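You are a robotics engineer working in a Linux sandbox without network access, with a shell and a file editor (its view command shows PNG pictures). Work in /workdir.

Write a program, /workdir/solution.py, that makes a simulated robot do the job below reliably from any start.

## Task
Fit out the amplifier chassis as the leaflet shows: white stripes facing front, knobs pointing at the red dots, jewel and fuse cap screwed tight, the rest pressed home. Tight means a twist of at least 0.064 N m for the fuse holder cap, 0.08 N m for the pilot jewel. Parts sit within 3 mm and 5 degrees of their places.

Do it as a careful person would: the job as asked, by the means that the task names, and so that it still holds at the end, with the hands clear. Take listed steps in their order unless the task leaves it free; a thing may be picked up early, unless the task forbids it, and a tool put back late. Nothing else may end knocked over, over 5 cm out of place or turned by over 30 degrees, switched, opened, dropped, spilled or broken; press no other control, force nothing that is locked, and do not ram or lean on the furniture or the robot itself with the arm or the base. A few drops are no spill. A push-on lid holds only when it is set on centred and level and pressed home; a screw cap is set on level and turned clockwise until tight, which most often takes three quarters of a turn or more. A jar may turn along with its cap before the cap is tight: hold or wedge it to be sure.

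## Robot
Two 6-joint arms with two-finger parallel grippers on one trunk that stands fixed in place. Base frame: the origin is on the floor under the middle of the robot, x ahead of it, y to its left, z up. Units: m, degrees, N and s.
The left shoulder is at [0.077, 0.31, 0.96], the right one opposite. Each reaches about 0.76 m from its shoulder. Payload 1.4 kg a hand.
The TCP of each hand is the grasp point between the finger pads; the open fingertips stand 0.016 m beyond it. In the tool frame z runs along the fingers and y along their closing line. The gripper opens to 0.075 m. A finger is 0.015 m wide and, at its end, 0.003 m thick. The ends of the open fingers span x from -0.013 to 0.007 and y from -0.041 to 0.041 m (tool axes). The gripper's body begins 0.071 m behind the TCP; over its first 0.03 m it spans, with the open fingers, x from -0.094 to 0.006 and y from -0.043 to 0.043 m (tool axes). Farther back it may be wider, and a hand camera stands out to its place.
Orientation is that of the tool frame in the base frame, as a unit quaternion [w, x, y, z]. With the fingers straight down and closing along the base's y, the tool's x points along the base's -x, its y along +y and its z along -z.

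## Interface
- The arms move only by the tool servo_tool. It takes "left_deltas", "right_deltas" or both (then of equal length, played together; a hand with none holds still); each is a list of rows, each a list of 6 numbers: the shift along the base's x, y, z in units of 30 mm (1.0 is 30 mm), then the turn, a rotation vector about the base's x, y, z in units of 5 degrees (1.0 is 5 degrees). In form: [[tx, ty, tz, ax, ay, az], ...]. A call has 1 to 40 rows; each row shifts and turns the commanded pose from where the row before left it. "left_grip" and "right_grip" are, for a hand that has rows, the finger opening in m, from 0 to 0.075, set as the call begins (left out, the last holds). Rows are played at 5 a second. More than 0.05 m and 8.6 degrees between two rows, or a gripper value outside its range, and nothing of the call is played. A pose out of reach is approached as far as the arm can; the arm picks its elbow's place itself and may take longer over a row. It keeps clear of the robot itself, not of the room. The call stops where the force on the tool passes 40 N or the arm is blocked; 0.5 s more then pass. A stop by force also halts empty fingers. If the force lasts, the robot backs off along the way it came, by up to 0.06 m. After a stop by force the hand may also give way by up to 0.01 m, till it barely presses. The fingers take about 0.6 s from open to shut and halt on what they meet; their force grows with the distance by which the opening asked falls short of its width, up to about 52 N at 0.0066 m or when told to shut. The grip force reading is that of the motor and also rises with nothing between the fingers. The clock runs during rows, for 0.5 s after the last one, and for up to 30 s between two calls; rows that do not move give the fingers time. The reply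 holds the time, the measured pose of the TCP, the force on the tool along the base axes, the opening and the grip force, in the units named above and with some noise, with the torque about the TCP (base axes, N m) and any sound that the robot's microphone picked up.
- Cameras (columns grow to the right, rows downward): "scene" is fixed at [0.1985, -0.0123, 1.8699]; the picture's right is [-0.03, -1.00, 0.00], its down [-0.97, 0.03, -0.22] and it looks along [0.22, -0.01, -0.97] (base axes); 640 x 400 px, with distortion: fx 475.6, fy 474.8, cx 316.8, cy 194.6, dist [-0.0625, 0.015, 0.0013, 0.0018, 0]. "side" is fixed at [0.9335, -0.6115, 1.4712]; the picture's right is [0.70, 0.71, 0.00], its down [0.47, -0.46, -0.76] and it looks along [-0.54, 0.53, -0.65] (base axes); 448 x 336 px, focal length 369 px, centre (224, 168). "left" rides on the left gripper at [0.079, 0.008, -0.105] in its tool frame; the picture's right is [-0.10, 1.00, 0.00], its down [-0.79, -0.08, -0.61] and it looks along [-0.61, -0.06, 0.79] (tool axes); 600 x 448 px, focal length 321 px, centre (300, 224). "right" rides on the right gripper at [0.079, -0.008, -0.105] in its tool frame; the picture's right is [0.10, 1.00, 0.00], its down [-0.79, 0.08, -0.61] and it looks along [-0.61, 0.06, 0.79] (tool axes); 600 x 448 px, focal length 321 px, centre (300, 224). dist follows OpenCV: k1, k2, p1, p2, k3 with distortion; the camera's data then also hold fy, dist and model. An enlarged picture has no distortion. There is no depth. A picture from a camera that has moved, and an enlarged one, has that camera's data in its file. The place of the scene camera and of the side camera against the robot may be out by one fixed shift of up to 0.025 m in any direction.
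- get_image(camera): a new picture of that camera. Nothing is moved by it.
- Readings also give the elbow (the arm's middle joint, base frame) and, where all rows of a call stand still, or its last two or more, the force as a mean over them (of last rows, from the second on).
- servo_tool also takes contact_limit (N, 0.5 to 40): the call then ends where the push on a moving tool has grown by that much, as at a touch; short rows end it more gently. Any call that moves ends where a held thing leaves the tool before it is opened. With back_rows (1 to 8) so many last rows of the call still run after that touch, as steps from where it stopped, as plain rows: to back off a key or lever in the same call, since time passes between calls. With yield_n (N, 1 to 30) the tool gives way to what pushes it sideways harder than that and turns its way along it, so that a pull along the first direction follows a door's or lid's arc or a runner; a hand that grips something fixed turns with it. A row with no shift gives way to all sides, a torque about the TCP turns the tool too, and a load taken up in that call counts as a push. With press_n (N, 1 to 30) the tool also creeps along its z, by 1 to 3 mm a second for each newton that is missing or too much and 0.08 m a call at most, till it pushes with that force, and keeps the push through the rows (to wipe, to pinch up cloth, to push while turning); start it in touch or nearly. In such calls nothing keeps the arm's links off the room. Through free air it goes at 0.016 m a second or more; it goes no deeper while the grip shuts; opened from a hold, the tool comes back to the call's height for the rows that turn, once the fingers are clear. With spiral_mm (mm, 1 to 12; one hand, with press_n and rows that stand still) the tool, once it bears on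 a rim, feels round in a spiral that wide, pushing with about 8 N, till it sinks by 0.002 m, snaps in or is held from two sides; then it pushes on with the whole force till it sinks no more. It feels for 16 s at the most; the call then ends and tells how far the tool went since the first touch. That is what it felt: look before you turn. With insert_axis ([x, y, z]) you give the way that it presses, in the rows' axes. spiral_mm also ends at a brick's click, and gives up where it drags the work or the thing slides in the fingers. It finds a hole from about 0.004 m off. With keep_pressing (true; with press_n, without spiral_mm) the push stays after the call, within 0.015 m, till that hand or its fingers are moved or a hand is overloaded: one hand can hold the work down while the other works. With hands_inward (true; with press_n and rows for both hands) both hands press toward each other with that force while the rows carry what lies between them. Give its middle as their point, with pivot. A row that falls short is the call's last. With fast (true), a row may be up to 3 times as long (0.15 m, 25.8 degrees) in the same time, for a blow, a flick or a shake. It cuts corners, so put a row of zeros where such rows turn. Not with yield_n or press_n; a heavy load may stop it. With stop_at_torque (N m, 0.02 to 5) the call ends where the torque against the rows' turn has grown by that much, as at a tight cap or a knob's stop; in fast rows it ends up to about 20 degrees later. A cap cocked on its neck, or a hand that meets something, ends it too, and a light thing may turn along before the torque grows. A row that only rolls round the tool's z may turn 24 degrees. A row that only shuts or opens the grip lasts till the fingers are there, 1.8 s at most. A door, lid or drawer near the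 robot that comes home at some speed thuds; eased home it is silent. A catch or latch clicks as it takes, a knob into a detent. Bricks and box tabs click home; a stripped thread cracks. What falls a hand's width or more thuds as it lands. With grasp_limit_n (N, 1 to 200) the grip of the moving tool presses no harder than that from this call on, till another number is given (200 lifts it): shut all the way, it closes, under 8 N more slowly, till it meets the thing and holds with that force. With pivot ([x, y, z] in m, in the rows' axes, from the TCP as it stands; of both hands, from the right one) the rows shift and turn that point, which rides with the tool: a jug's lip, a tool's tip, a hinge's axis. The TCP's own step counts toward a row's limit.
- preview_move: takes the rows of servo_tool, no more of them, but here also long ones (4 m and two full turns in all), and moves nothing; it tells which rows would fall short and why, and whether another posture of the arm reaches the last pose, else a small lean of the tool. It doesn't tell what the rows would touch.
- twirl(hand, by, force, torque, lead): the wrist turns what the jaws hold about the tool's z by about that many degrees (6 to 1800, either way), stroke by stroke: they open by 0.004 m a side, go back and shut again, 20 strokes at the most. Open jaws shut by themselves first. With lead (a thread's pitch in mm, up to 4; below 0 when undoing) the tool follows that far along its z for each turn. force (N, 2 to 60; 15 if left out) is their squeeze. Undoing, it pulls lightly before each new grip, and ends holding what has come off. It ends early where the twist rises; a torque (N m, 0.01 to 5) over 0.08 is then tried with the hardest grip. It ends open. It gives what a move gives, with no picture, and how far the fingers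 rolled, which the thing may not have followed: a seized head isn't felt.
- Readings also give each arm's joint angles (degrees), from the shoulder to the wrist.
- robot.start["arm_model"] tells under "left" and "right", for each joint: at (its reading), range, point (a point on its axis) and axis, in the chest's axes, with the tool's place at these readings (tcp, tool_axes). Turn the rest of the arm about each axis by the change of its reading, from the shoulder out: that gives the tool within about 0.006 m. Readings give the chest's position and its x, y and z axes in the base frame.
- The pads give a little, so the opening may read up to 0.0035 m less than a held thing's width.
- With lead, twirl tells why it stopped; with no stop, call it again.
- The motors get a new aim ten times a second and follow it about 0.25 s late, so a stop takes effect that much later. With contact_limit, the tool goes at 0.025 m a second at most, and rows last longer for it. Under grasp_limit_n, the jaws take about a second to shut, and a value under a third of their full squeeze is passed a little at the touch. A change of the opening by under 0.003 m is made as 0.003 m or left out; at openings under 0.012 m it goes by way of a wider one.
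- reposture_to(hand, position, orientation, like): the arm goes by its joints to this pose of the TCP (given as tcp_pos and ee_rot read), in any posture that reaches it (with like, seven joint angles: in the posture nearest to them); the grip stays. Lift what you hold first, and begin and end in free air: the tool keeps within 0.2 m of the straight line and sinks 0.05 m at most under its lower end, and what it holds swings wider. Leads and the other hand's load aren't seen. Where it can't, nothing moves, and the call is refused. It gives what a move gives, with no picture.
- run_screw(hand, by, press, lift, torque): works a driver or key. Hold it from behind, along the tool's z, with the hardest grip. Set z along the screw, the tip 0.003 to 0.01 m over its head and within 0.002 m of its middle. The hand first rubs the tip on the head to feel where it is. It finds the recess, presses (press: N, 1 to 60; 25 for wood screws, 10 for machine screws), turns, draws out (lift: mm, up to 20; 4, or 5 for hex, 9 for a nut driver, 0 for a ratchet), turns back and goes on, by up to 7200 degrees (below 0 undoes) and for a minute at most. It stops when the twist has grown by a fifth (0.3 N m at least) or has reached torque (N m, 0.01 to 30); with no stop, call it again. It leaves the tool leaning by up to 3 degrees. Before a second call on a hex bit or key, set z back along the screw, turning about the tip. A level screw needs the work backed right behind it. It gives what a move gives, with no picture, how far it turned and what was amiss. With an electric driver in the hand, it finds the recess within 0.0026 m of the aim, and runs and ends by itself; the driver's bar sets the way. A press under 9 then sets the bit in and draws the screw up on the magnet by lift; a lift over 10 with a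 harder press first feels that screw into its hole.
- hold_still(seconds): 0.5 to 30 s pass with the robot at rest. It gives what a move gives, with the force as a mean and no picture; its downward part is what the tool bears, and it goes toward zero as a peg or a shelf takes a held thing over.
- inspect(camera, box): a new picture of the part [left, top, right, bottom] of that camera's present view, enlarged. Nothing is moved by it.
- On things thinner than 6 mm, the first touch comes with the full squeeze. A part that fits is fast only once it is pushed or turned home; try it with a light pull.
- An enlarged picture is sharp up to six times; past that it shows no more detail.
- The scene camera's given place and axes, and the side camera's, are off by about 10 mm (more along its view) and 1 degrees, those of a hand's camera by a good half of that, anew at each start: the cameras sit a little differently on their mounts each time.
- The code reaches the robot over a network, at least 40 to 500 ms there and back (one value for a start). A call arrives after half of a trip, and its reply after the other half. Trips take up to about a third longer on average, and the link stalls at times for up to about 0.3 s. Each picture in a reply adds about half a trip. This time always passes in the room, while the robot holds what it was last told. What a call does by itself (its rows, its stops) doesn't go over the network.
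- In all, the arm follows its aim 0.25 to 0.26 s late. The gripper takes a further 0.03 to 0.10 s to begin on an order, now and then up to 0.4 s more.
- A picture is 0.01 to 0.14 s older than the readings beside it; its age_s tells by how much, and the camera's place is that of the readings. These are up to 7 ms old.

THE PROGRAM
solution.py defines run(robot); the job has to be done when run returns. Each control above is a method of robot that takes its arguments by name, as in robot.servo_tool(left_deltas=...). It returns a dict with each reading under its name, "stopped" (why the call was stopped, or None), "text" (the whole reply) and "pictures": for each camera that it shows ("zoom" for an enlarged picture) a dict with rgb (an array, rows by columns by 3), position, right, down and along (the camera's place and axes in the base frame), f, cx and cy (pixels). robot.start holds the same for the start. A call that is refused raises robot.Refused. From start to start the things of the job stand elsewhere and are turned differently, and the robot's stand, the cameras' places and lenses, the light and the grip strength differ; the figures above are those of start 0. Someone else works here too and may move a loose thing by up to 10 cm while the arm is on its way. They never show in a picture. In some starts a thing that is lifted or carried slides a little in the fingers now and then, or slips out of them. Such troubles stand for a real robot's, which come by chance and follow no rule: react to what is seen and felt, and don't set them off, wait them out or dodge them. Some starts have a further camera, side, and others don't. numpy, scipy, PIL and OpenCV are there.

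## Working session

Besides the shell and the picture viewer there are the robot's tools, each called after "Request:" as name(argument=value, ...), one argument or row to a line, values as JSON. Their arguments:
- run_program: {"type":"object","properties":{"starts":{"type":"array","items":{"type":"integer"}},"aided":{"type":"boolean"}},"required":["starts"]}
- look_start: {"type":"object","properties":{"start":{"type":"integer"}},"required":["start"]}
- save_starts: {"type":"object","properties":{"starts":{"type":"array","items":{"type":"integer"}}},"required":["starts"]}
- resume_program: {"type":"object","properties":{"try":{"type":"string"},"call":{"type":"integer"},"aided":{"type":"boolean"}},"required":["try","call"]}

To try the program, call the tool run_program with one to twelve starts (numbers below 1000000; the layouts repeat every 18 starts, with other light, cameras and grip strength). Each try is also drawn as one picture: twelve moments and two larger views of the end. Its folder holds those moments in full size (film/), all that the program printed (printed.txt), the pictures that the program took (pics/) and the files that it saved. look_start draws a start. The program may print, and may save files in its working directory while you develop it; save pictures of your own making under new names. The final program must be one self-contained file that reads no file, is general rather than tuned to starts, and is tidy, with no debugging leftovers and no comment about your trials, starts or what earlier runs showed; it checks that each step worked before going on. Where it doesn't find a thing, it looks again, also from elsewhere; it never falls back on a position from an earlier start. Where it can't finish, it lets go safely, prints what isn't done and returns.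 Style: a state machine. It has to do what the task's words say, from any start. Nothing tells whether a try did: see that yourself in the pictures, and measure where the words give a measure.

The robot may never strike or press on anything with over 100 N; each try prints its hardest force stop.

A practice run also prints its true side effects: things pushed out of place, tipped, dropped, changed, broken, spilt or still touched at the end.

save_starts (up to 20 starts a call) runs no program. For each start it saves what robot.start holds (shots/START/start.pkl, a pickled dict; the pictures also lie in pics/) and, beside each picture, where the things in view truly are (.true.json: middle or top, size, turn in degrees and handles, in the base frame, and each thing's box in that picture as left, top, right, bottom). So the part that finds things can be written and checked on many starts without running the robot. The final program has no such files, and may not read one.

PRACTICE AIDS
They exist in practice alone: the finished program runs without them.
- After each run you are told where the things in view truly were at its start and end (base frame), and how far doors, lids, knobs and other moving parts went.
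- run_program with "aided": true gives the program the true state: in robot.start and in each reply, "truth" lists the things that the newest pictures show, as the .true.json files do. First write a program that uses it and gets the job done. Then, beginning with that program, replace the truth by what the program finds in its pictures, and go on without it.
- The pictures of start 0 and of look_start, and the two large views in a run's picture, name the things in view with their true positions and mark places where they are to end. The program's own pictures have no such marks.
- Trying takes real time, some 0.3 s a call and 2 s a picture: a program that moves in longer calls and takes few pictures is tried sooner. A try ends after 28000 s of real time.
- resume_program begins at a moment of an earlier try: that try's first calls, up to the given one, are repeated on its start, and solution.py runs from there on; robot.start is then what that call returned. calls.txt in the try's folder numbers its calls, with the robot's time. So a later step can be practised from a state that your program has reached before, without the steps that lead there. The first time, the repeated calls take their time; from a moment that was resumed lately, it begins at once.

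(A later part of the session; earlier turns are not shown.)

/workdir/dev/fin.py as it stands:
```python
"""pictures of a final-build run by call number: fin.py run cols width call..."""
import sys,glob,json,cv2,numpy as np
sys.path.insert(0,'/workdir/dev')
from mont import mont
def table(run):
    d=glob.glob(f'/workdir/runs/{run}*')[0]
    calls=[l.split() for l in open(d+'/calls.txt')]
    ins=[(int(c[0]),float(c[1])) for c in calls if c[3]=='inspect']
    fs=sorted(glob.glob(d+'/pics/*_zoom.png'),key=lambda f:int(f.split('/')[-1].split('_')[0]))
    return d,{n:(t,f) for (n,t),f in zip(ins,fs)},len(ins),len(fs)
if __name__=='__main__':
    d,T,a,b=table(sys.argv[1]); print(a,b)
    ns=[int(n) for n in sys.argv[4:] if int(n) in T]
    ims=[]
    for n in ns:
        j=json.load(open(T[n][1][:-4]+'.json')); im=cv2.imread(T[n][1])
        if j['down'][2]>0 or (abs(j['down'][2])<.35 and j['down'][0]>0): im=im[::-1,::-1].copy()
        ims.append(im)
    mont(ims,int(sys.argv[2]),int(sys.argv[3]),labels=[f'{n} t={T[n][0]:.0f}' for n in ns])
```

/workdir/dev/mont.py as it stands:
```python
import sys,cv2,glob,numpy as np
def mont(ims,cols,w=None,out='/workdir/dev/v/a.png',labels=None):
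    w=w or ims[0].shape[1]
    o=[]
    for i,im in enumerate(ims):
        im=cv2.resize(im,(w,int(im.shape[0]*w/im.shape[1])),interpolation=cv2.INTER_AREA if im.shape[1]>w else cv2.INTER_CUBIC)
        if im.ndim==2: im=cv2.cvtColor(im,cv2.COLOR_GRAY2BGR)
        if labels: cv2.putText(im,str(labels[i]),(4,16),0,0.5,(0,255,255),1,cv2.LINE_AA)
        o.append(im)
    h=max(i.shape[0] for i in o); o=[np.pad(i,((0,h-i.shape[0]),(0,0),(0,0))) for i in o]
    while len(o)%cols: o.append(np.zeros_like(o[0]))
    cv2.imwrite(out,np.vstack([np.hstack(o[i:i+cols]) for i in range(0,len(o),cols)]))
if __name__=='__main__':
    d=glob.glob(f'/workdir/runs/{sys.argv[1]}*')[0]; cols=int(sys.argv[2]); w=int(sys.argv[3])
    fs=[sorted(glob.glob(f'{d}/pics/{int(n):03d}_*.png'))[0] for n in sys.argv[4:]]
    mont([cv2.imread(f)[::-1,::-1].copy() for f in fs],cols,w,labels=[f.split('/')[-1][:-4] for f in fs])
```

```bash
cd /workdir && cat src/70_job.py
```

```text
# ---------------------------------------------------------------------------------------------
# The job
# ---------------------------------------------------------------------------------------------

TOLERANCE = 2.8 * DEG
THREAD = 1120 * DEG  # a little more than it takes; the rest is lost as the part slips in the fingers
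PATIENCE = 200  # steps for one socket


class Job:
    """The state machine: each state is a method that does one step, checks it and returns the next state."""

    def __init__(self, robot):
        self.robot, self.lettering, self.bench = robot, Lettering(), Bench()
        self.scene, self.arms = FixedCamera(robot, "scene"), [Arm(robot, side) for side in SIDES]
        self.grasps = {kind: Grasps.of(kind) for kind in COUNTS}
        self.setbacks = (Trouble, robot.Refused, ValueError, LookupError, cv2.error)  # the last: a search with nothing to go on
        self.calibrated = False
        self.plan = None
        self.hold = None  # set while fingers are at a part
        self.unseen = None  # places that are yet to be searched for a lost part

    @property
    def socket(self):
        """The socket that is next in the leaflet."""
        return next((socket for socket in self.bench.sockets if not socket.done), None)

    def run(self):
        state, socket, steps = self.calibrate, None, 0
        while self.socket and steps < PATIENCE:
            steps, socket = steps + 1 if self.socket is socket else 0, self.socket
            trace(f"== {state.__name__} {socket.kind.name} #{self.robot.n} t={self.robot.t:.0f}")  #DEV
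            try:
                state = state()
            except self.setbacks as trouble:  #DEV
                trace(f"!! {type(trouble).__name__} {trouble} #{self.robot.n}", "" if isinstance(trouble, Trouble) else __import__("traceback").format_exc())  #DEV
                state, steps = self.recover, steps + 3  #DEV
            except self.setbacks:
                state, steps = self.recover, steps + 3
            if not self.hold and self.heed_pops():
                state = self.survey
        self.finish()

    def heed_pops(self):
        """Tells whether a part was heard to come loose; the one nearest to the hand is then to be fastened anew."""
        filled, heard = [socket for socket in reversed(self.bench.sockets) if socket.part], False
        for arm in self.arms:
            while arm.pops and filled:
                place, heard = arm.pops.pop(), True
                nearest = min(filled, key=lambda socket: length(place - (socket.x, socket.y)))
                nearest.fast = nearest.done = False
        return heard

    # Moving and looking

    def other(self, arm):
        return self.arms[1 - self.arms.index(arm)]

    def obstacles(self, arm):
        return self.bench.solids() + self.other(arm).solids()

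    def park(self, arm):
        if not arm.parked:
            arm.move(arm.rest, self.obstacles(arm))
            arm.regain()

    def park_both(self):
        """Parks both arms; if one is in the other's way, that one goes first."""
        for arm in self.arms:
            with suppress(Trouble):
                self.park(arm)
        for arm in self.arms:
            self.park(arm)

    def reach(self, arm, tool, opening):
        """Brings the fingers to a little way before a pose."""
        self.park(self.other(arm))
        arm.move(arm.model.motor_angles(tool @ shift(z=-STANDOFF)), self.obstacles(arm), opening=opening)

    def vantage(self, arms, points, toward, distances=(.2, .36)):
        """Takes one of these arms to where its camera sees the points, if possible from the direction `toward`."""
        target, solids = points.mean(0), self.bench.solids()
        for farther in (0, .15):
            options = []
            for arm in arms:
                q, eyes = arm.outlooks(target, np.add(distances, farther), solids + self.other(arm).solids(.07), count=12000)
                costs = length(unit(eyes - target) - toward) ** 2 + .08 * np.abs(q - arm.q).max(1)
                balls = self.other(arm).balls(self.other(arm).q)
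                for index in np.argsort(costs)[:60]:
                    options.append((costs[index] + 1.5 * hidden(points, eyes[index], solids, balls).mean(), arm, q[index]))
            trace("  vantage", len(options), round(min([9] + [option[0] for option in options]), 2))  #DEV
            for _, arm, q in sorted(options, key=lambda option: option[0])[:20:4]:
                with suppress(Trouble):
                    arm.move(q, self.obstacles(arm))
                    return arm
        raise Trouble("no place to look from")

    def take_bearings(self, arm):
        """Corrects an arm's model by the lettering, as far as its camera sees that."""
        view = arm.camera.shoot(self.lettering.points)
        before = arm.tool  #DEV
        arm.sight(view, self.lettering.refine(view, (.005, .02), False))
        trace(f"  bearings {arm.side} {len(arm.model.sightings)}", (gap(before, arm.tool) / np.repeat([MM, DEG], 3)).round(1))  #DEV

    def picture(self, camera, view):
        balls = [carry_balls(arm.tool, np.vstack([finger_balls(arm.width), KNUCKLES])) if arm.camera is camera
                 else arm.balls(arm.q) for arm in self.arms]
        return Picture(view, camera.white, np.vstack(balls))

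    def close_up(self, camera, kind, pose):
        return self.picture(camera, camera.shoot(np.vstack([solid.corners(.012) for solid in kind.solids(pose)])))

    def study(self, part, camera):
        """Fits a loose part anew with one more close picture; tells where that one alone has it, if anywhere."""
        kind, picture = part.kind, self.close_up(camera, part.kind, part.pose)
        part.pictures = part.pictures[-1:] + [picture]
        match = self.bench.refit(part, part.pictures)
        record("refit", kind, part.pose, match, part.pictures)  #DEV
        seen = fit(kind, match.pose, np.diag([1.5 * MM] * 3 + [1.5 * DEG] * 3), [picture], self.bench.solids(part), rounds=3)
        record("seen", kind, match.pose, seen, [picture])  #DEV
        if plausible(seen):
            part.pose = match.pose
            return seen.pose
        if seen.share > .4:
            self.bench.doubt(part)
        return part.pose

    def study_held(self, *observers):
        """Corrects the hold by what the camera of that hand, and perhaps that of the other, shows of the part.

        If that agrees poorly, the part may have slid down between the fingers, and is sought lower too.
        """
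        hold, kind, solids = self.hold, self.hold.part.kind, self.bench.solids(self.hold.part)
        hold.centre()
        spread = np.diag([3 * MM, .6 * MM, 3 * MM, 1.5 * DEG, 5 * DEG, 1.5 * DEG]) @ np.kron(np.eye(2), hold.arm.tool[:3, :3].T)
        if kind is KNOB:
            spread = np.vstack([spread, np.r_[0, 0, 0, 3 * DEG * hold.pose[:3, 2]]])
        options = []
        for slid in (0, HOVER / 2, HOVER):
            pictures = [self.close_up(arm.camera, kind, shift(z=-slid) @ hold.pose) for arm in (hold.arm, *observers)]
            match = fit(kind, shift(z=-slid) @ hold.pose, spread, pictures, solids, colour=30, rounds=5)
            record("held", kind, hold.pose, match, pictures, spread=spread, tool=hold.arm.tool, solids=solids)  #DEV
            options.append((match.edges - .04 * bool(slid), match, pictures))
            if options[0][0] > .16 or self.socket.holds(hold.pose):
                break
        _, match, pictures = max(options, key=lambda option: option[0])
        if sharp(match):
            hold.tool = invert(match.pose) @ hold.arm.tool
            if kind is SHIELD and not self.socket.holds(match.pose) and wrong_way_round(match.pose, pictures, solids):
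                hold.tool = invert(kind.flipped(match.pose)) @ hold.arm.tool
                raise Trouble("the shield is held upside down")

    def study_stripe(self):
        """Corrects the hold by a small turn, if the camera of that hand shows the stripe a little off."""
        hold, kind, solids = self.hold, self.hold.part.kind, self.bench.solids(self.hold.part)
        picture = self.close_up(hold.arm.camera, kind, hold.pose)
        match = fit(kind, hold.pose, np.diag([2 * MM] * 3 + [1.5 * DEG] * 2 + [0]), [picture], solids, colour=30, rounds=5)
        record("stripe", kind, hold.pose, match, [picture], solids=solids)  #DEV
        stripe = stripe_turn(kind, match.pose, picture, solids)
        if sharp(match) and stripe and abs(stripe) < 12 * DEG:
            hold.tool = turn(2, -stripe) @ hold.tool

    def release(self):
        self.hold.let_go(self.bench.solids(self.hold.part))
        self.hold = None

    def grip_in_socket(self, angle, force=200):
        """Takes hold of the part in the socket to turn it by an angle; tells how much of that one stroke does."""
        part = self.socket.part
        hold, stroke = plan_stroke(self.arms, self.grasps[part.kind], self.socket, angle, self.bench)
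        trace(f"  stroke {stroke / DEG:.0f} of {angle / DEG:.0f} {hold.arm.side} slant {np.degrees(np.arccos(-hold.tool[2, 2])):.0f}", (hold.tool[:3, 3] / MM).round())  #DEV
        self.reach(hold.arm, part.pose @ hold.tool, hold.opening(part.pose, self.bench.solids(part)))
        self.hold = hold
        hold.close_in(part.pose, force)
        return stroke

    def calibrate_arm(self, arm):
        """Looks at the lettering from postures that differ as much as they can."""
        middle, visited = np.array([-.03, 0, 0]), []
        while len(arm.model.sightings) < 9:
            if len(visited) > 15:
                raise Trouble("a hand's camera does not find the chassis")
            count = len(arm.model.sightings)
            solids = [LEAFLET.moved(shift(x=-.02)), Solid.box((-300, -700, -58), (250, 700, 65 if count else 90))]
            distances, aside = ((.18, .36), (12 * DEG, 24 * DEG)) if count else ((.27, .36), (5 * DEG, 12 * DEG))
            q, eyes = arm.outlooks(middle, distances, solids, aside)
            steepness = unit(eyes - middle)[:, 2]
            apart = np.array([length((q - other) * (1, 1, 1, 1, 1, .6)) for other in visited or [arm.rest]])
            if count:
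                merits = np.minimum(apart.min(0), .05 + .3 * count) - .25 * apart[-1] - (steepness < .35)
            else:
                merits = np.minimum(apart.min(0), .4) + 2 * steepness - .2 * np.abs(q[:, 4:]).sum(1)
            visited.append(q[np.argmax(merits)])
            arm.move(visited[-1], solids)
            before = arm.tool  #DEV
            view = arm.camera.shoot(self.lettering.points) if count else arm.camera.take(arm.camera.whole.centre, 1.05)
            found = self.lettering.refine(view, (.015, .05)) if count else None
            arm.sight(view, found or self.lettering.locate(view, .3, np.arange(-8, 9, 4) * DEG, [.92, 1, 1.08], (.03, .1)))
            trace(f"  cal {arm.side} {len(arm.model.sightings)}", (visited[-1] / DEG).round(), (gap(before, arm.tool) / np.repeat([MM, DEG], 3)).round(1))  #DEV
        arm.move(arm.rest, solids)

    # The states

    def calibrate(self):
        """Ties the scene camera and both arms to the chassis."""
        for arm in self.arms:
            arm.follow([arm.rest])
        if not self.scene.register(self.lettering):
            raise Trouble("the scene camera does not find the chassis")
        base = self.scene.robot_base()
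        for arm in self.arms:
            arm.model = ArmModel(base @ arm.origin, arm.model.nominal_mount)
            self.calibrate_arm(arm)
            base[:3, 3] += (arm.model.base - arm.model.nominal_base)[:3, 3]
        self.calibrated = True
        return self.survey

    def survey(self):
        """Sees from above where the loose parts are now."""
        self.park_both()
        view = self.scene.map(TRAY, (-.3, -.62), (.16, .62), 1000)
        drift = self.lettering.drift(view)
        if drift is not None:
            self.scene.pose, view = invert(drift) @ self.scene.pose, view.at(invert(drift) @ view.pose)
            for known in (self.bench, *(arm.model for arm in self.arms)):
                known.reframe(invert(drift))
        picture = self.picture(self.scene, view)
        self.bench.find_trays(picture)
        self.bench.update(picture)
        self.bench.find_clutter(picture)
        return self.inspect if self.socket.part else self.choose

    def choose(self):
        """Plans how to bring a part to the socket."""
        kind = self.socket.kind
        for part in self.bench.loose(kind):
            if part.pose is not None and not part.pictures and self.study(part, self.scene) is None:
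                return self.survey
        parts = [part for part in self.bench.loose(kind) if part.pose is not None]
        if not parts or any(part.handled for part in self.bench.lost(kind)):
            return self.look_around
        for part in parts:
            if self.socket.holds(part.pose):
                self.socket.take(part, part.pose)
                return self.inspect
        self.plan = plan_carry(self.arms, self.grasps[kind], parts, self.socket, self.bench)
        return self.pick if self.plan and self.plan.cost < RISKY else self.drag

    def look_around(self):
        """Seeks a lost part with a hand's camera, first in the places that the scene camera does not see."""
        if self.unseen is None or not len(self.unseen):
            first, self.unseen = self.unseen is None, self.bench.places()
            self.bench.ghosts = self.bench.ghosts if first else []
            view = self.scene.outline()
            blind = hidden(self.unseen, view.eye, self.bench.solids()) | ~view.shows(self.scene.raw_pixels(self.unseen), 8)
            self.unseen = self.unseen[blind] if first and blind.any() else self.unseen
        near = length(self.unseen[:, None] - self.unseen) < .09
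        near = near[np.argmax(near.sum(1))]
        points, self.unseen = self.unseen[near], self.unseen[~near]
        self.park_both()
        arm = self.vantage(self.arms, points, UP, (.25, .42))
        picture = self.picture(arm.camera, arm.camera.take(arm.camera.whole.centre, 1.05))
        view = picture.view
        self.unseen = self.unseen[~view.shows(view.project(self.unseen), 40) | (length(self.unseen - view.eye) > .45)
                                  | hidden(self.unseen, view.eye, self.bench.solids(), picture.balls)]
        for part in self.bench.lost(self.socket.kind):
            match = self.bench.search(part, picture)
            record("search", part.kind, None, match, [picture])  #DEV
            if match:
                part.moved(match.pose)
                self.study(part, arm.camera)
        return self.choose

    def drag(self):
        """Pulls a part that the fingers can hardly get round out of its corner, if a closer look shows no better way."""
        kind = self.socket.kind
        part = self.plan.hold.part if self.plan else next(part for part in self.bench.loose(kind) if part.pose is not None)
        if len(part.pictures) < 2:
            self.study(part, self.vantage(self.arms, kind.middle(part.pose)[None] + UP * 1.2 * kind.radius, UP).camera)
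            return self.choose
        drag = plan_drag(self.arms, self.grasps[kind], part, self.bench)
        if self.plan and (not drag or drag[0] > self.plan.cost):
            return self.pick
        if not drag:
            self.bench.doubt(part)
            return self.survey
        _, arm, tool, pull = drag
        self.reach(arm, tool, 0)
        try:
            slack = arm.approach(tool, tool[:3, 2], (.036, .023, .011, 0))
            arm.settle(tool)
            arm.glide(shift(*pull) @ tool, .03, slack)
        finally:
            part.moved(None)
            arm.glide(arm.tool @ shift(z=-STANDOFF))
        return self.survey

    def pick(self):
        """Takes the part up, if a look from the hand shows it to be where the plan has it."""
        hold = self.plan.hold
        arm, part, planned = hold.arm, hold.part, hold.part.pose
        opening = hold.opening(planned, self.bench.solids(part))
        self.reach(arm, planned @ hold.tool, opening)
        pose = self.study(part, arm.camera)
        if pose is None:
            return self.survey
        change = gap(planned @ hold.tool, part.pose @ hold.tool)
        if length(change[:3]) > 5 * MM or length(change[3:]) > 7 * DEG:
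            return self.choose
        self.hold = hold
        part.moved(part.pose)
        hold.close_in(pose)
        x, _, z = (invert(pose @ hold.tool) @ arm.tool)[:3, 3]
        hold.tool = hold.tool @ shift(x, 0, z)
        part.taken_from, part.pose, part.failures, self.unseen = part.pose, None, [], None
        if not hold.lift(LIFT):
            part.moved(part.taken_from)
            raise Trouble("the part stayed behind")
        return self.seat if self.plan.direct else self.put_down

    def put_down(self):
        """Sets the part down, to take it anew."""
        hold, target = self.hold, self.plan.target
        rim = lowered(hold.part.kind, target, self.bench.floors)
        hold.carry_to(shift(z=LIFT) @ target, self.obstacles(hold.arm))
        hold.part.moved(target)
        if rim[2, 3] > target[2, 3] + 3 * MM:
            hold.feel(rim, OFFSETS[0])
            hold.sink(target)
        else:
            hold.arm.approach(target @ hold.tool, -UP, (.02, .011, .004, 0, -.002))
        self.release()
        return self.survey

    def seat(self):
        """Puts the part into its socket, under the eye of the other hand."""
        hold, socket, seat = self.hold, self.socket, self.plan.target
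        arm, hover = hold.arm, shift(z=socket.rim - socket.free + HOVER)
        hold.carry_to(hover @ seat, self.obstacles(arm))
        side = unit(arm.tool[:3, 1] * (1, 1, 0))
        side *= np.sign(side @ (self.other(arm).model.base - seat)[:3, 3])
        points = carry(hold.pose, [(0, 0, z) for z in np.linspace(0, socket.kind.length, 6)])
        observer = self.vantage([self.other(arm)], points, unit(side + .45 * UP), (.22, .42))
        self.take_bearings(observer)
        for offsets in OFFSETS:
            self.study_held(observer)
            seat = plan_release(hold, socket, self.bench.solids())
            if seat is None:
                raise Trouble("the part can't go in as it is held")
            arm.move(hold.angles(hover @ seat), self.obstacles(arm), hold.load)
            hold.feel(shift(z=socket.rim - socket.free) @ seat, offsets)
            trace("  felt", (hold.pose[:3, 3] - seat[:3, 3] * (1, 1, 0)).round(4) / MM)  #DEV
            drop = socket.rim - hold.pose[2, 3]
            if drop > -MM and np.hypot(*(hold.pose - seat)[:2, 3]) < 5 * MM + np.clip(drop / 2, 0, 3 * MM):
                hold.sink(seat)
            if socket.kind is SHIELD and abs(hold.pose[2, 3] - COLLAR) < 3.5 * MM:
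                hold.feel(shift(z=COLLAR - socket.free) @ seat, offsets)
                trace("  collar", (hold.pose[:3, 3] - seat[:3, 3] * (1, 1, 0)).round(4) / MM)  #DEV
                hold.sink(seat)
            self.study_held(observer)
            if socket.holds(hold.pose):
                break
            if not hold.lift(socket.rim + HOVER - hold.pose[2, 3]):
                return self.leave
        else:
            raise Trouble("the part does not go in")
        socket.take(hold.part, hold.pose)
        aligned = socket.kind is not KNOB or abs(heading(hold.pose)) < 8 * DEG
        if socket.kind in (*STRIPES, *THREADED, FUSE) or hold.slant > 60 * DEG or not aligned:
            self.release()
        return self.inspect if socket.kind in STRIPES else self.screw if socket.kind in THREADED else self.fasten

    def leave(self):
        """Lets go of a part that is stuck at the socket or has slipped out there, to see what became of it."""
        self.socket.take(self.hold.part, self.hold.pose)
        self.hold.part.failures.append(self.hold.arm.tool)
        self.release()
        return self.survey

    def inspect(self):
        """Looks from the front how the part sits in its socket; after a failure, from above as well."""
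        socket, part, kind = self.socket, self.socket.part, self.socket.kind
        if part.failures and not all(arm.parked for arm in self.arms):
            return self.survey
        from_above = [self.close_up(self.scene, kind, part.pose)] if part.failures else []
        points = carry(socket.pose(socket.home), [(-kind.radius - MM, 0, z) for z in np.linspace(.012, min(kind.length, .035), 3)])
        arm = self.vantage(self.arms, points, unit(np.array([-1, 0, 2 if kind is KNOB else .7])))
        self.take_bearings(arm)
        picture, solids = self.close_up(arm.camera, kind, part.pose), self.bench.solids(part)
        match = socket.fit([picture, *from_above], solids)
        record("seated", kind, part.pose, match, [picture, *from_above], solids=solids)  #DEV
        if len(part.failures) > (3 if sharp(match) and socket.holds(match.pose) else 0):
            socket.part, socket.fast, part.failures = None, False, []
            part.moved(match.pose if sharp(match) else None)
            return self.survey
        angle = heading(match.pose) if kind is KNOB else 0
        if kind in STRIPES:
            stripe = stripe_turn(kind, match.pose, picture, solids)
            angle = 140 * DEG if stripe is None else wrap(heading(match.pose) + stripe)
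        trace(f"  angle {angle / DEG:.1f}")  #DEV
        part.pose = socket.pose((match.pose[2, 3] + socket.home) / 2) @ turn(2, angle)
        socket.fast &= match.pose[2, 3] < socket.home + (1.5 if kind in THREADED else 2.2) * MM
        socket.angle, last = angle, socket.angle
        if socket.fast and (abs(angle) < TOLERANCE or kind is not CAPACITOR or abs(angle - last) < .5 * DEG):
            return self.tick_off
        return self.screw if kind in THREADED else self.fasten

    def fasten(self):
        """Turns the part to face the right way or, if it was seen to need little of that, also presses it home."""
        socket, part = self.socket, self.socket.part
        angle = -heading(part.pose) if socket.kind in KEYED else 0
        stroke = angle if self.hold else self.grip_in_socket(angle)
        self.hold.twist(stroke)
        if abs(angle - stroke) < DEG and (socket.kind is KNOB or socket.kind in (RECTIFIER, POWER) and abs(angle) < 8 * DEG):
            study = self.study_held if socket.kind is KNOB else self.study_stripe
            study()  # the part may have rolled as the fingers shut
            part.pose = part.pose @ turn(2, heading(self.hold.pose) - heading(part.pose))
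            angle = stroke = -heading(part.pose)
            trace(f"  held off {angle / DEG:.1f}")  #DEV
            self.hold.twist(stroke)
        if socket.kind is FUSE:
            self.hold.press([12])
            socket.fast = True
        elif not socket.fast and abs(angle) < 8 * DEG and abs(angle - stroke) < DEG:
            socket.fast = self.hold.press() or self.hold.stays_put()
            if not socket.fast:
                part.failures.append(self.hold.arm.tool)
        self.release()
        return self.tick_off if socket.fast and socket.kind not in (*KEYED, FUSE) else self.inspect

    def screw(self):
        """Turns the part clockwise, stroke by stroke, down its whole thread and on till it stands the twist."""
        socket, pose = self.socket, self.socket.part.pose
        stroke = self.grip_in_socket(-THREAD, SCREW_GRIP)
        hold, at, tries = self.hold, 0, 0
        while not socket.fast and tries < 4:
            if at or socket.screwed >= THREAD:
                hold.arm.grip(hold.opening(pose, self.bench.solids(hold.part)))
                hold.swing(pose, at, 0)
                hold.arm.grip(0, SCREW_GRIP)
            if not hold.gripping:
                raise Trouble("the fingers missed the part")
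            if socket.screwed < THREAD:
                at = max(stroke, socket.screwed - THREAD - DEG)
                hold.swing(pose, 0, at, 2)
                socket.screwed -= at
            else:
                socket.fast, tries = hold.resists(pose, stroke), tries + 1
                at = stroke / 2 + wrap(heading(hold.pose) - heading(pose) - stroke / 2)
            trace(f"    screwed {socket.screwed / DEG:.0f} M", hold.arm.reply[hold.arm.side + "_wrist_torque"], (hold.pose[:3, 3] - pose[:3, 3]).round(4) / MM)  #DEV
        if not socket.fast:
            hold.part.failures.append(hold.arm.tool)
        self.release()
        return self.inspect

    def tick_off(self):
        self.socket.done, self.bench.ghosts, self.unseen = True, [], None
        return self.survey

    def recover(self):
        """Gets the hands clear after a step has gone wrong; a part that is still held is put down."""
        hold = self.hold
        if not self.calibrated:
            return self.calibrate
        if hold:
            with suppress(Trouble):
                self.park(self.other(hold.arm))
        if hold and hold.part.pose is None:
            socket = self.socket
            x, y, z = socket.kind.middle(hold.pose) - UP * socket.kind.length / 2
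            over = np.hypot(x - socket.x, y - socket.y) < .02
            if hold.loaded and (hold.lift(max(.025, over * (socket.rim + HOVER - z))) or not over):
                target = plan_release(hold, None, self.bench.solids())
                self.plan = Plan(hold, hold.part.taken_from if target is None else target)
                return self.put_down
            if over:
                return self.leave
        if hold:
            self.release()
        for arm in self.arms:
            if not arm.route(arm.rest, self.obstacles(arm)):
                arm.glide(shift(z=.03) @ arm.tool)
        return self.survey

    def finish(self):
        """Leaves the hands empty and clear, and tells what is not done."""
        state = self.recover
        for _ in range(6):
            try:
                state = state()
                if state not in (self.recover, self.put_down, self.leave):
                    self.park_both()
                    break
            except self.setbacks:
                state = self.recover
        if self.hold:
            with suppress(self.setbacks):
                self.hold.arm.play([np.r_[-.01 * UP, 0, 0, 0]] * 40, contact_limit=8)
            with suppress(self.setbacks):
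                self.release()
        undone = [socket.kind.name for socket in self.bench.sockets if not socket.done or abs(socket.angle) > 5 * DEG]
        print("Not done: " + ", ".join(undone) if undone else "The chassis is fitted out.")


def run(robot):
    Job(robot).run()
```

```bash
cd /workdir && cat src/55_bench.py
```

```text
# ---------------------------------------------------------------------------------------------
# The bench: where everything is
# ---------------------------------------------------------------------------------------------

# Where a part's foot is when it stands in a hole of the left or the right tray, in that tray's frame.
TRAY_HOLES = {
    RECTIFIER: [(0, x, y, 5) for x in (94, 14) for y in (-45, 45)],
    POWER: [(0, x, y, 5) for x in (94, 14) for y in (-45, 45)],
    CAPACITOR: [(0, x, y, 6) for x in (94, 14) for y in (-45, 45)],
    PREAMP: [(0, -75.5, y, 10) for y in (-60, 0, 60)],
    FUSE: [(1, -25.4, 60, 5)],
    BULB: [(1, -25.4, -20, 7)],
}
COUNTS = {CAPACITOR: 1, RECTIFIER: 1, POWER: 2, SHIELD: 3, JEWEL: 1, KNOB: 3, CAP: 1, PREAMP: 3, BULB: 1, FUSE: 1}


@dataclass(eq=False)
class Part:
    """One part, with the close pictures that show it where it is and the tool poses that failed to take it.

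    It has no pose while it is carried or lost.
    """
    kind: Kind
    pose: np.ndarray = None
    taken_from: np.ndarray = None
    pictures: list = field(default_factory=list)
    failures: list = field(default_factory=list)

    @property
    def handled(self):
        return self.taken_from is not None

    @property
    def solids(self):
        return [] if self.pose is None else self.kind.solids(self.pose)

    def moved(self, pose):
        self.pose, self.pictures = pose, []


@dataclass(eq=False)
class Socket:
    """Where a part goes, and how high its foot is on the rim, surely inside, free to be let go, and home.

    It is `fast` once the part has snapped in or has been screwed tight, and `done` once that has been checked.
    `screwed` is how far the part has been screwed in, and `angle` how far it was last seen turned from its place.
    """
    kind: Kind
    x: float
    y: float
    rim: float
    inside: float
    free: float
    home: float
    part: Part = None
    fast: bool = False
    done: bool = False
    screwed: float = 0.0
    angle: float = 0.0

    def pose(self, height):
        return shift(self.x, self.y, height)

    def holds(self, pose):
        """Whether a part at that pose is in the socket."""
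        return upright(pose) and pose[2, 3] < self.inside and np.hypot(*pose[:2, 3] - (self.x, self.y)) < 3 * MM

    def take(self, part, pose):
        self.part, self.screwed, part.failures = part, 0.0, []
        part.moved(self.pose(self.home + MM) @ turn(2, heading(pose)))

    def fit(self, pictures, solids):
        """The match of its part; after a failure, that may also have stuck half way or stand on the rim."""
        kind, pose = self.kind, self.part.pose
        spread = np.diag([.3 * MM, .3 * MM, 2.5 * MM, 1.5 * DEG, 1.5 * DEG, 8 * DEG if kind is KNOB else 0])
        spread[3:5, :3] = np.cross(spread[3:5, 3:], UP * kind.length / 2)  # it tilts about its foot
        guesses = [(pose[2, 3], spread)]
        if self.part.failures:
            guesses += [(height, spread) for height in np.arange(self.home + 7 * MM, self.rim - 2 * MM, 7 * MM)]
            guesses += [(self.rim, np.diag([4 * MM, 4 * MM, .3 * MM, DEG, DEG, 0]))]
        matches = [fit(kind, shift(z=height - pose[2, 3]) @ pose, spread, pictures, solids, colour=30, rounds=5)
                   for height, spread in guesses]
        trace("   options", [(round(match.pose[2, 3] / MM, 1), round(match.edges, 2)) for match in matches])  #DEV
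        return max(matches, key=lambda match: match.edges + .04 * self.holds(match.pose))


def leaflet():
    """The sockets in the order of the leaflet."""
    steps = [
        (RECTIFIER, OCTAL_SOCKETS[:1], 12.5, 8, 2, 1),
        (POWER, OCTAL_SOCKETS[1:3], 12.5, 8, 2, 1),
        (PREAMP, NOVAL_SOCKETS, 9, 6, 3, 2),
        (SHIELD, NOVAL_SOCKETS, 56, 30, 3, 1),
        (BULB, [PILOT], 10, 6, 2, 1),
        (FUSE, [FUSE_HOLDER], 10, 3, -4, -12),
        (CAPACITOR, OCTAL_SOCKETS[3:], 12.5, 9, 2, 1),
        (JEWEL, [PILOT], 10, 7.8, 7, 4),
        (CAP, [FUSE_HOLDER], 10, 7.8, 7, 4),
        (KNOB, SHAFTS, 13.5, 9, 4, 3),
    ]
    return [Socket(kind, *MM * np.array([*place, *heights])) for kind, places, *heights in steps for place in places]


def plausible(match):
    """Whether a match is good enough to tell that a part is there."""
    return match.share > .3 and match.edges > .08 and match.edges + .3 * match.colours > .2


def sharp(match):
    """Whether a match is good enough to place a part that is known to be there."""
    return match.share > .15 and match.edges > .11


class Bench:
    def __init__(self):
        self.trays = [shift(-.097, .305 * side, TABLE) for side in SIDES.values()]
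        self.parts = [Part(kind) for kind, count in COUNTS.items() for _ in range(count)]
        self.sockets = leaflet()
        self.clutter = []
        self.ghosts = []  # kinds and poses of parts that a closer look did not bear out
        self.mistaken = False  # whether there is a new one of these
        self.first = None  # the first picture from above
        self.changed = None  # where the latest one differs from that, or shows nothing

    def loose(self, kind=None):
        """The parts, or those of one kind, that are in no socket."""
        seated = [socket.part for socket in self.sockets]
        return [part for part in self.parts if part not in seated and kind in (None, part.kind)]

    def lost(self, kind=None):
        """Those of them that have no pose; first the ones that have been in a hand."""
        return sorted((part for part in self.loose(kind) if part.pose is None), key=lambda part: not part.handled)

    @property
    def floors(self):
        return [Solid.box((-137.5, -92.5, 0), (137.5, 92.5, 16), tray) for tray in self.trays] + [PLATE]

    def part_solids(self, but=None):
        return [solid for part in self.parts if part is not but for solid in part.solids]

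    def solids(self, but=None):
        """Everything but one part."""
        return CHASSIS + self.floors[:2] + self.clutter + self.part_solids(but)

    def reframe(self, motion):
        """Takes what is not on the chassis over into another frame."""
        self.trays, self.ghosts = [motion @ tray for tray in self.trays], []
        for part in self.loose():
            part.moved(None if part.pose is None else motion @ part.pose)

    def find_trays(self, picture):
        spread = np.diag([.005, .005, 0, 0, 0, .015])[[0, 1, 5]]
        for index, tray in enumerate(self.trays):
            matches = [fit(TRAY_KIND, tray, reach * spread, [picture], CHASSIS, colour=30, rounds=6) for reach in (1, 3, 10)]
            match = max(matches, key=lambda match: match.score)
            if match.edges > .22:
                self.trays[index] = match.pose

    def bare(self, picture):
        """A mask of where the picture shows the table, the trays or the top plate, if not a part still sought."""
        view = picture.view
        mask = np.zeros(picture.shown.shape, np.float32)
        view.paint(mask, TABLE_TOP.top(), 1)
        for floor in self.floors:
            view.paint(mask, floor.corners(1.5 * MM), 0)
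            view.paint(mask, floor.top(), 1)
        labels = [Solid.box((-137, -52, 16), (-118, 52, 16), tray) for tray in self.trays]
        sheets = [LEAFLET.moved(shift(y=y)) for y in (-.035, .035)]
        for solid in FITTINGS + sheets + labels + self.part_solids():
            view.paint(mask, solid.corners(MM), 0)
        for *centre, radius in picture.balls:
            if view.depth(centre) > .05:
                cv2.circle(mask, view.project(centre).astype(int), int((radius + 8 * MM) * view.focal / view.depth(centre)), 0, -1)
        return mask * picture.shown

    def find_clutter(self, picture):
        """Notes whatever else lies on the table, such as the plugs of the test leads, as low boxes."""
        mask = ((picture.ground < .2) & (self.bare(picture) > 0)).astype(np.uint8)
        for floor in self.floors:
            picture.view.paint(mask, floor.corners(8 * MM), 0)
        mask = cv2.morphologyEx(mask, cv2.MORPH_OPEN, np.ones((9, 9), np.uint8))
        self.clutter = []
        for outline in cv2.findContours(mask, cv2.RETR_EXTERNAL, cv2.CHAIN_APPROX_SIMPLE)[0]:
            points = picture.view.on_level(outline[:, 0], TABLE + 5 * MM)[:, :2]
            middle, size, angle = cv2.minAreaRect(points.astype(np.float32))
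            if min(size) < .02:
                self.clutter.append(Solid(shift(*middle, TABLE) @ turn(2, angle * DEG), np.r_[np.array(size) / 2, 9 * MM]))

    def search(self, part, picture, mask=1, hints=()):
        """The best match for a part whose pose is not known: in the picture, where a mask is set, or at a hinted pose."""
        kind, solids, mask = part.kind, self.solids(), self.bare(picture) * mask
        guesses = (guess for guess in candidates(kind, picture, mask, self.floors) if self.possible(part, guess))
        options = [fit_resting(kind, guess, [picture], solids, self.floors) for guess in (*hints, *islice(guesses, 5))]
        self.options = options  #DEV
        options = list(filter(plausible, options))
        for tray, *place in TRAY_HOLES.get(kind, ()):
            hole = self.trays[tray] @ shift(*MM * np.array(place))
            match = judge(kind, hole, [picture], solids, blur=MM)
            if match.share > .3 and match.colours > (-.4 if kind is FUSE else -.1):
                match = fit(kind, hole, freedom(kind, hole, .5 * MM, 0), [picture], solids, rounds=2)
                if sharp(match) if kind is FUSE else plausible(match):  # a fuse has little colour of its own
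                    match.score += .03
                    options = [other for other in options if length(other.pose[:2, 3] - hole[:2, 3]) > .015] + [match]
        return max((match for match in options if self.possible(part, match.pose)), key=lambda match: match.score, default=None)

    def possible(self, part, pose):
        """Whether a part has room to rest at a pose, and what has been seen so far leaves it open that it does."""
        kind, middle = part.kind, part.kind.middle(pose)
        core = carry_balls(pose, kind.balls * (1, 1, 1, .3))
        unsteady = middle[0] < TABLE_TOP.bounds()[0][0] or .88 < abs(pose[2, 2]) < .99
        if unsteady or clearance(core, FITTINGS + self.part_solids()) <= 0:
            return False
        if any(other is kind and upright(ghost) == upright(pose) and length(kind.middle(ghost) - middle) < kind.radius
               for other, ghost in self.ghosts):
            return False
        if not part.handled or length(kind.middle(part.taken_from) - middle) < kind.length / 2:
            return True
        first, middle = self.first, middle[None]
        unchanged = first.read(1 - self.changed, middle[None]).any()
        return not unchanged or hidden(middle, first.view.eye, self.solids(), first.balls).any()

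    def update(self, picture):
        """Forgets the loose parts that the picture does not show where they were, and seeks all that are lost.

        After one part has been mistaken, it also reconsiders those that have not been seen from close up.
        """
        self.first = self.first or picture
        changes = cv2.GaussianBlur(picture.colours - self.first.colours, (0, 0), 1.5) * (1, 2, 2)
        self.changed = cv2.dilate(np.uint8((length(changes) > .17) | (picture.shown == 0)), np.ones((15, 15), np.uint8))
        hints = {part: [part.pose] for part in self.loose() if part.pose is not None}
        for part in hints:
            match = judge(part.kind, part.pose, [picture], self.solids(part), blur=MM)
            if match.share > .5 and (not plausible(match) or (self.mistaken and not part.pictures)):
                trace(f"  gone {part.kind.name} e{match.edges:.2f} c{match.colours:.2f} s{match.share:.2f}")  #DEV
                part.moved(None)
        self.mistaken = False
        for part in self.lost():
            match = self.search(part, picture, self.changed, hints.get(part, ())) if part in hints or part.handled else None
            match = match or self.search(part, picture)
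            part.moved(match and match.pose)
            record("search", part.kind, None, match, [picture])  #DEV

    def doubt(self, part):
        """Takes it that a part is not where it seemed to be."""
        self.ghosts.append((part.kind, part.pose))
        self.mistaken = True
        part.moved(None)

    def refit(self, part, pictures):
        """The match of a loose part near its pose, be it in a hole, on a socket or resting on a floor."""
        kind, pose, solids = part.kind, part.pose, self.solids(part)
        if upright(pose) and abs(lowered(kind, pose, self.floors)[2, 3] - pose[2, 3]) > 3 * MM:
            return fit(kind, pose, freedom(kind, pose, 1.5 * MM, 0), pictures, solids)
        return fit_resting(kind, pose, pictures, solids, self.floors)

    def places(self):
        """A grid of points where a loose part could lie."""
        points = np.stack(np.meshgrid(np.arange(-.26, .16, .02), np.arange(-.56, .57, .02), 0), -1).reshape(-1, 3)
        points[:, 2] = level(points, self.floors) + .012
        points = points[(points[:, 0] < .125) | (np.abs(points[:, 1]) > .2)]
        return points[clearance(np.c_[points, np.zeros(len(points))][:, None], FITTINGS) > 5 * MM]
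```

```bash
cd /workdir && grep -n -B12 -A8 "angle 7.5" runs/063_start196/trace.txt | cut -c1-200; grep -n "def stripe_turn" -A32 src/45_sight.py; grep -n "^def fit(" -A45 src/45_sight.py; cat dev/log.py | head -70
```

```text
368-  angle 0.7
369-== tick_off power tube #347 t=622
370-  FAKE failure
371-== inspect power tube #347 t=622
372-== survey power tube #347 t=622
373-  drift 63 [[-0.0, -0.1], [-0.1, -0.1]]
374-== inspect power tube #356 t=630
375-  vantage 120 0.14
376-  bearings right 15 [-0.3  0.2  0.2 -0.  -0.   0. ]
377-   options [(np.float64(1.5), np.float64(0.15)), (np.float64(1.6), np.float64(0.15)), (np.float64(12.8), np.float64(0.11))]
378-  seated power tube [ 59.8 -74.1  46. ] ax [-0.   -0.01  1.  ] e0.15 c0.62 s0.99 moved [-0.2 -0.1  0. ] 1d ERR [-0.2 -0.1  0. ] tilt 1/0 yaw -89.0
379-  stripe 1.62 at 4.0
380:  angle 7.5
381-== tick_off power tube #360 t=643
382-== survey preamp tube #360 t=643
383-  drift 63 [[-0.0, -0.1], [-0.1, -0.1]]
384-== choose preamp tube #369 t=652
385-  refit preamp tube [-203.1  417.4  -47.4] ax [-0.83  0.56 -0.01] e0.29 c0.52 s1.00 moved [-0.   0.3  0.2] 1d ERR [-0.1 -0.6  0.6] tilt 91/90 yaw 55.0
386-  seen preamp tube [-203.1  417.4  -47.5] ax [-0.82  0.57 -0.02] e0.30 c0.55 s1.00 moved [ 0.   0.  -0.1] 1d ERR [-0.1 -0.6  0.5] tilt 91/90 yaw 55.0
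387-  refit preamp tube [-146.4  418.   -47.5] ax [-0.94  0.34 -0.  ] e0.39 c0.50 s1.00 moved [-0.4  0.2  0.1] 0d ERR [-0.4 -0.   0.5] tilt 90/90 yaw 71.0
388-  seen preamp tube [-146.3  418.   -47.5] ax [-0.94  0.34 -0.01] e0.40 c0.51 s1.00 moved [0.1 0.1 0. ] 1d ERR [-0.3  0.   0.5] tilt 91/90 yaw 71.0
312:def stripe_turn(kind, pose, picture, solids):
313-    """The turn about its axis that a part has beyond its pose, going by its white stripe; None if that does not show."""
314-    foot, top, radius = MM * np.array(STRIPES[kind])
315-    step = .5 * DEG
316-    points, angles = wall(pose, picture.view.eye, radius, np.linspace(foot, top, 15), np.arange(-160, 161) * step)
317-    whiteness = np.median(np.log(picture.read(picture.view.rgb, points).min(-1) + 8.0), 0)
318-    rise, width = whiteness[10:] - whiteness[:-10], round(STRIPE_WIDTH / radius / step)
319-    response = np.minimum(rise[:-width], -rise[width:])
320-    response[hidden(points[7], picture.view.eye, solids, picture.balls)[5 + width // 2:][:len(response)]] = 0
321-    places = np.arange(len(response))
322-    weights = np.maximum(response - .5 * response.max(), 0) * (np.abs(places - np.argmax(response)) < 12)
323-    trace(f"  stripe {response.max():.2f} at {(np.argmax(response) + 5 + width / 2 - 160) / 2:.1f}")  #DEV
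324-    if response.max() < .4:
325-        return None
326-    return wrap(angles[0] + (np.average(places, weights=weights) + 5 + width / 2) * step - np.pi)
327-
328-
119:def fit(kind, guess, spread, pictures, solids=(), rest=None, colour=100.0, rounds=4):
120-    """The pose near the guess that suits the pictures best.
121-
122-    Each row of `spread` is a shift and a turn about the part's middle by which the guess may be off.
123-    `rest`, if given, lowers poses onto what lies under them.
124-    """
125-    random = np.random.default_rng(0)
126-    spread, middle = np.asarray(spread, float), shift(z=kind.length / 2)
127-    mean, root = np.zeros(len(spread)), np.eye(len(spread))
128-
129-    def poses(draws):
130-        moved = advance(guess @ middle, draws @ spread) @ invert(middle)
131-        return rest(moved) if rest else moved
132-
133-    for stage in range(rounds):
134-        looks = [Look(picture, kind, poses(mean[None])[0], solids) for picture in pictures]
135-        for _ in range(3):
136-            draws = mean + np.vstack([0 * mean, random.normal(size=(150 if stage else 600, len(mean))) @ root])
137-            tried = poses(draws)
138-            blur = .3 * np.sqrt(carry(tried, [(0, 0, 0), (0, 0, kind.length)])[..., :2].var(0).sum() / 4)
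139-            scores = sum(look.edge_support(tried, blur) + colour * look.colour_support(tried) for look in looks)
140-            scores -= 2 * MM * (draws ** 2).sum(1) + (2.5 * kind.middle(tried)[:, 2] if rest else 0)
141-            best = draws[np.argsort(-scores)[:20]]
142-            mean = best[:3].mean(0)
143-            root = np.linalg.cholesky(.8 * (best - mean).T @ (best - mean) / len(best) + .2 * root.T @ root).T
144-    return judge(kind, poses(mean[None])[0], pictures, solids, colour)
145-
146-
147-def judge(kind, pose, pictures, solids=(), colour=100.0, blur=.3 * MM):
148-    looks = [Look(picture, kind, pose, solids) for picture in pictures]
149-    edges = sum(look.edge_support(pose[None], blur)[0] for look in looks)
150-    colours = sum(look.colour_support(pose[None])[0] for look in looks)
151-    return Match(pose, edges + colour * colours, edges / max(sum(look.span for look in looks), 1e-6),
152-                 colours / max(sum(look.area for look in looks), 1e-9), max(look.share for look in looks))
153-
154-
155-def upright(pose):
156-    return abs(pose[2, 2]) > .9
157-
158-
159-def level(points, floors):
160-    """The height of what lies under each point: the table or one of these boxes."""
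161-    heights = np.full(points.shape[:-1], TABLE)
162-    for floor in floors:
163-        over = (np.abs((points - floor.pose[:3, 3]) @ floor.pose[:3, :2]) < floor.half[:2] - 1.5 * MM).all(-1)
164-        heights[over] = np.maximum(heights[over], floor.pose[2, 3] + floor.half[2])
import pickle, time, os, re
np.set_printoptions(precision=4,suppress=True,linewidth=170)
_T=open('trace.txt','w'); _R=open('records.pkl','wb'); ROBOT=None
def trace(*a):
    print(*a,file=_T,flush=True)
class Logged:
    def __init__(s,r): s._r=r; s.start=r.start; s.Refused=r.Refused; s.n=0; s.t=0; s.truth=r.start.get('truth'); s.known={}; s.job=None
    def __getattr__(s,name):
        def f(**k):
            r=getattr(s._r,name)(**k); s.n+=1; s.t=r.get('t',s.t)
            if name=='inspect':
                s.truth=r.get('truth'); s.known[id(r['pictures']['zoom']['rgb'])]=s.n
            if 'out of reach' in r['text']: trace('   ??? #',s.n,[l for l in r['text'].splitlines() if 'out of reach' in l])
            if 'heard' in r['text']: trace('   >>> #',s.n,[l for l in r['text'].splitlines() if 'heard' in l])
            return r
        return f
def truths():
    yc=round(-ROBOT.job.arms[0].model.base[1,3]/.05+6)*.05
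    return [dict(t,p=np.array(t['centre'])-(.585,yc,.798)) for t in ROBOT.truth or []]
def record(name,kind,guess,match,pictures,**more):
    near=None; text=f'  {name} {kind.name}'
    if match:
        m=kind.middle(match.pose); text+=f' {(m/MM).round(1)} ax {match.pose[:3,2].round(2)} e{match.edges:.2f} c{match.colours:.2f} s{match.share:.2f}'
        if guess is not None: text+=f' moved {((m-kind.middle(guess))/MM).round(1)} {length(gap(guess,match.pose)[3:])/DEG:.0f}d'
        ts=[t for t in truths() if t['name']==kind.name]
        if ts:
            near=min(ts,key=lambda t:length(t['p']-m)); text+=f' ERR {((m-near["p"])/MM).round(1)} tilt {np.degrees(np.arccos(match.pose[2,2])):.0f}/{near["tilt"]} yaw {near["yaw"]}'
    else: text+=' none'
    trace(text)
    pics=[]
    for p in pictures:
        if not hasattr(p,'tag'):
            p.tag=ROBOT.known.get(id(p.view.rgb)) if p.view.rgb.shape[1]<=640 else None
            if p.tag is None: p.tag=f'map{ROBOT.n}.jpg'; cv2.imwrite(p.tag,p.view.rgb[...,::-1],[1,92])
        pics.append(dict(tag=p.tag,focal=p.view.focal,centre=p.view.centre,pose=p.view.pose,white=p.white,balls=p.balls))
    if 'solids' in more: more['solids']=[(s.pose,s.half,s.radius) for s in more['solids']]
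    pickle.dump(dict(name=name,kind=kind.name,n=ROBOT.n,guess=guess,match=match and vars(match),pics=pics,truth=near,truths=truths(),**more),_R); _R.flush()
START=int(re.findall(r'start(\d+)',os.getcwd())[-1])
def run(robot):
    global ROBOT
    ROBOT=Logged(robot); job=ROBOT.job=Job(ROBOT)
    only=ONLY.get(START)
    if only is not None: job.bench.sockets=[job.bench.sockets[i] for i in only]
    try: job.run()
    except Exception:
        import traceback; trace(traceback.format_exc()); print(traceback.format_exc()[-400:])
    trace('END',ROBOT.n,ROBOT.t,'cpu',round(time.process_time()))
ONLY={}
```

```bash
cd /workdir && sed -n 358,368p runs/063_start196/trace.txt | cut -c1-200; cat dev/insp.py | head -60; cat dev/doubts.py
```

```text
   >>> # 342 ['heard: snap']
    pressed z -2.1
  sprang 1.2 room 6.0
  centred 1.2
== inspect power tube #344 t=620
  vantage 109 0.04
  bearings right 14 [-0.1 -0.1  0.  -0.   0.  -0. ]
   options [(np.float64(2.0), np.float64(0.29))]
  seated power tube [ 59.  -73.9  46.5] ax [-0.02 -0.    1.  ] e0.29 c0.77 s0.99 moved [-1.   0.1 -0.3] 1d ERR [-1.   0.1  0.5] tilt 1/0 yaw -89.0
  stripe 1.64 at -5.5
  angle 0.7
"""re-judge an inspect of a final-build run offline"""
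import sys,json,cv2,numpy as np
sys.path.insert(0,'/workdir/dev')
from sol import *
import fin
from mont import mont
L=Lettering()
def view(T,n):
    j=json.load(open(T[n][1][:-4]+'.json')); j['rgb']=cv2.imread(T[n][1])[...,::-1].copy()
    return View.of(j)
def locate(T,a,b,y0):
    va,vb=view(T,a),view(T,b)
    base=shift(-.585,-y0,-.797)
    va=va.at(base@va.pose)
    found=L.locate(va,.2,np.arange(-8,9,4)*DEG,[.92,1,1.08],(.03,.1))
    fix=found[0]@invert(va.pose)
    va=va.at(found[0]); vb=vb.at(fix@base@vb.pose)
    px=va.project(np.stack(np.meshgrid(np.linspace(-.09,.02,12),np.linspace(-.16,.16,30),0),-1)); u,v=px[va.shows(px)].astype(int).T
    return vb,np.percentile(va.rgb[v,u],55,axis=0)
def draw(pic,kind,pose,col,im):
    look=Look(pic,kind,pose,None)
    for p in pic.view.project(carry(pose,look.points)): cv2.circle(im,tuple(int(c) for c in p),1,col,-1)
if __name__=='__main__':
    ims=[]
    for run,a,b,y0,index in [('054_start185',329,330,.05,3),('054_start189',640,641,0,8)]:
        d,T,_,_=fin.table(run); v,white=locate(T,a,b,y0); pic=Picture(v,white)
        bench=Bench()
        for s in bench.sockets[:index+1]:
            s.take(bench.lost(s.kind)[0],np.eye(4))
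        socket=bench.sockets[index]; part,kind=socket.part,socket.kind; solids=bench.solids(part)
        spread = np.diag([.3 * MM, .3 * MM, 2.5 * MM, 1.5 * DEG, 1.5 * DEG, 0])
        spread[3:5, :3] = np.cross(spread[3:5, 3:], UP * kind.length / 2)
        m=fit(kind,part.pose,spread,[pic],solids,colour=30,rounds=5)
        r=fit(kind,socket.pose(socket.rim),np.diag([4*MM,4*MM,MM,DEG,DEG,0]),[pic],solids,colour=30,rounds=5)
        im=v.rgb[...,::-1].copy()
        for name,x,col in (('seated',m,(0,255,0)),('rim',r,(0,0,255))):
            print(run,name,((x.pose[:3,3]-(socket.x,socket.y,0))/MM).round(1),x.pose[:3,2].round(3),'e%.3f c%.2f s%.2f'%(x.edges,x.colours,x.share),sharp(x),socket.holds(x.pose))
            draw(pic,kind,x.pose,col,im)
        ims.append(im)
    mont(ims,2,760)
_tick, DOUBTED = Job.tick_off, set()
def tick_off(self):
    s = self.socket
    if START % 2 == 0 and s not in DOUBTED:
        DOUBTED.add(s); s.part.failures.append(shift(z=1)); trace('  FAKE failure'); return self.inspect
    return _tick(self)
Job.tick_off = tick_off
```

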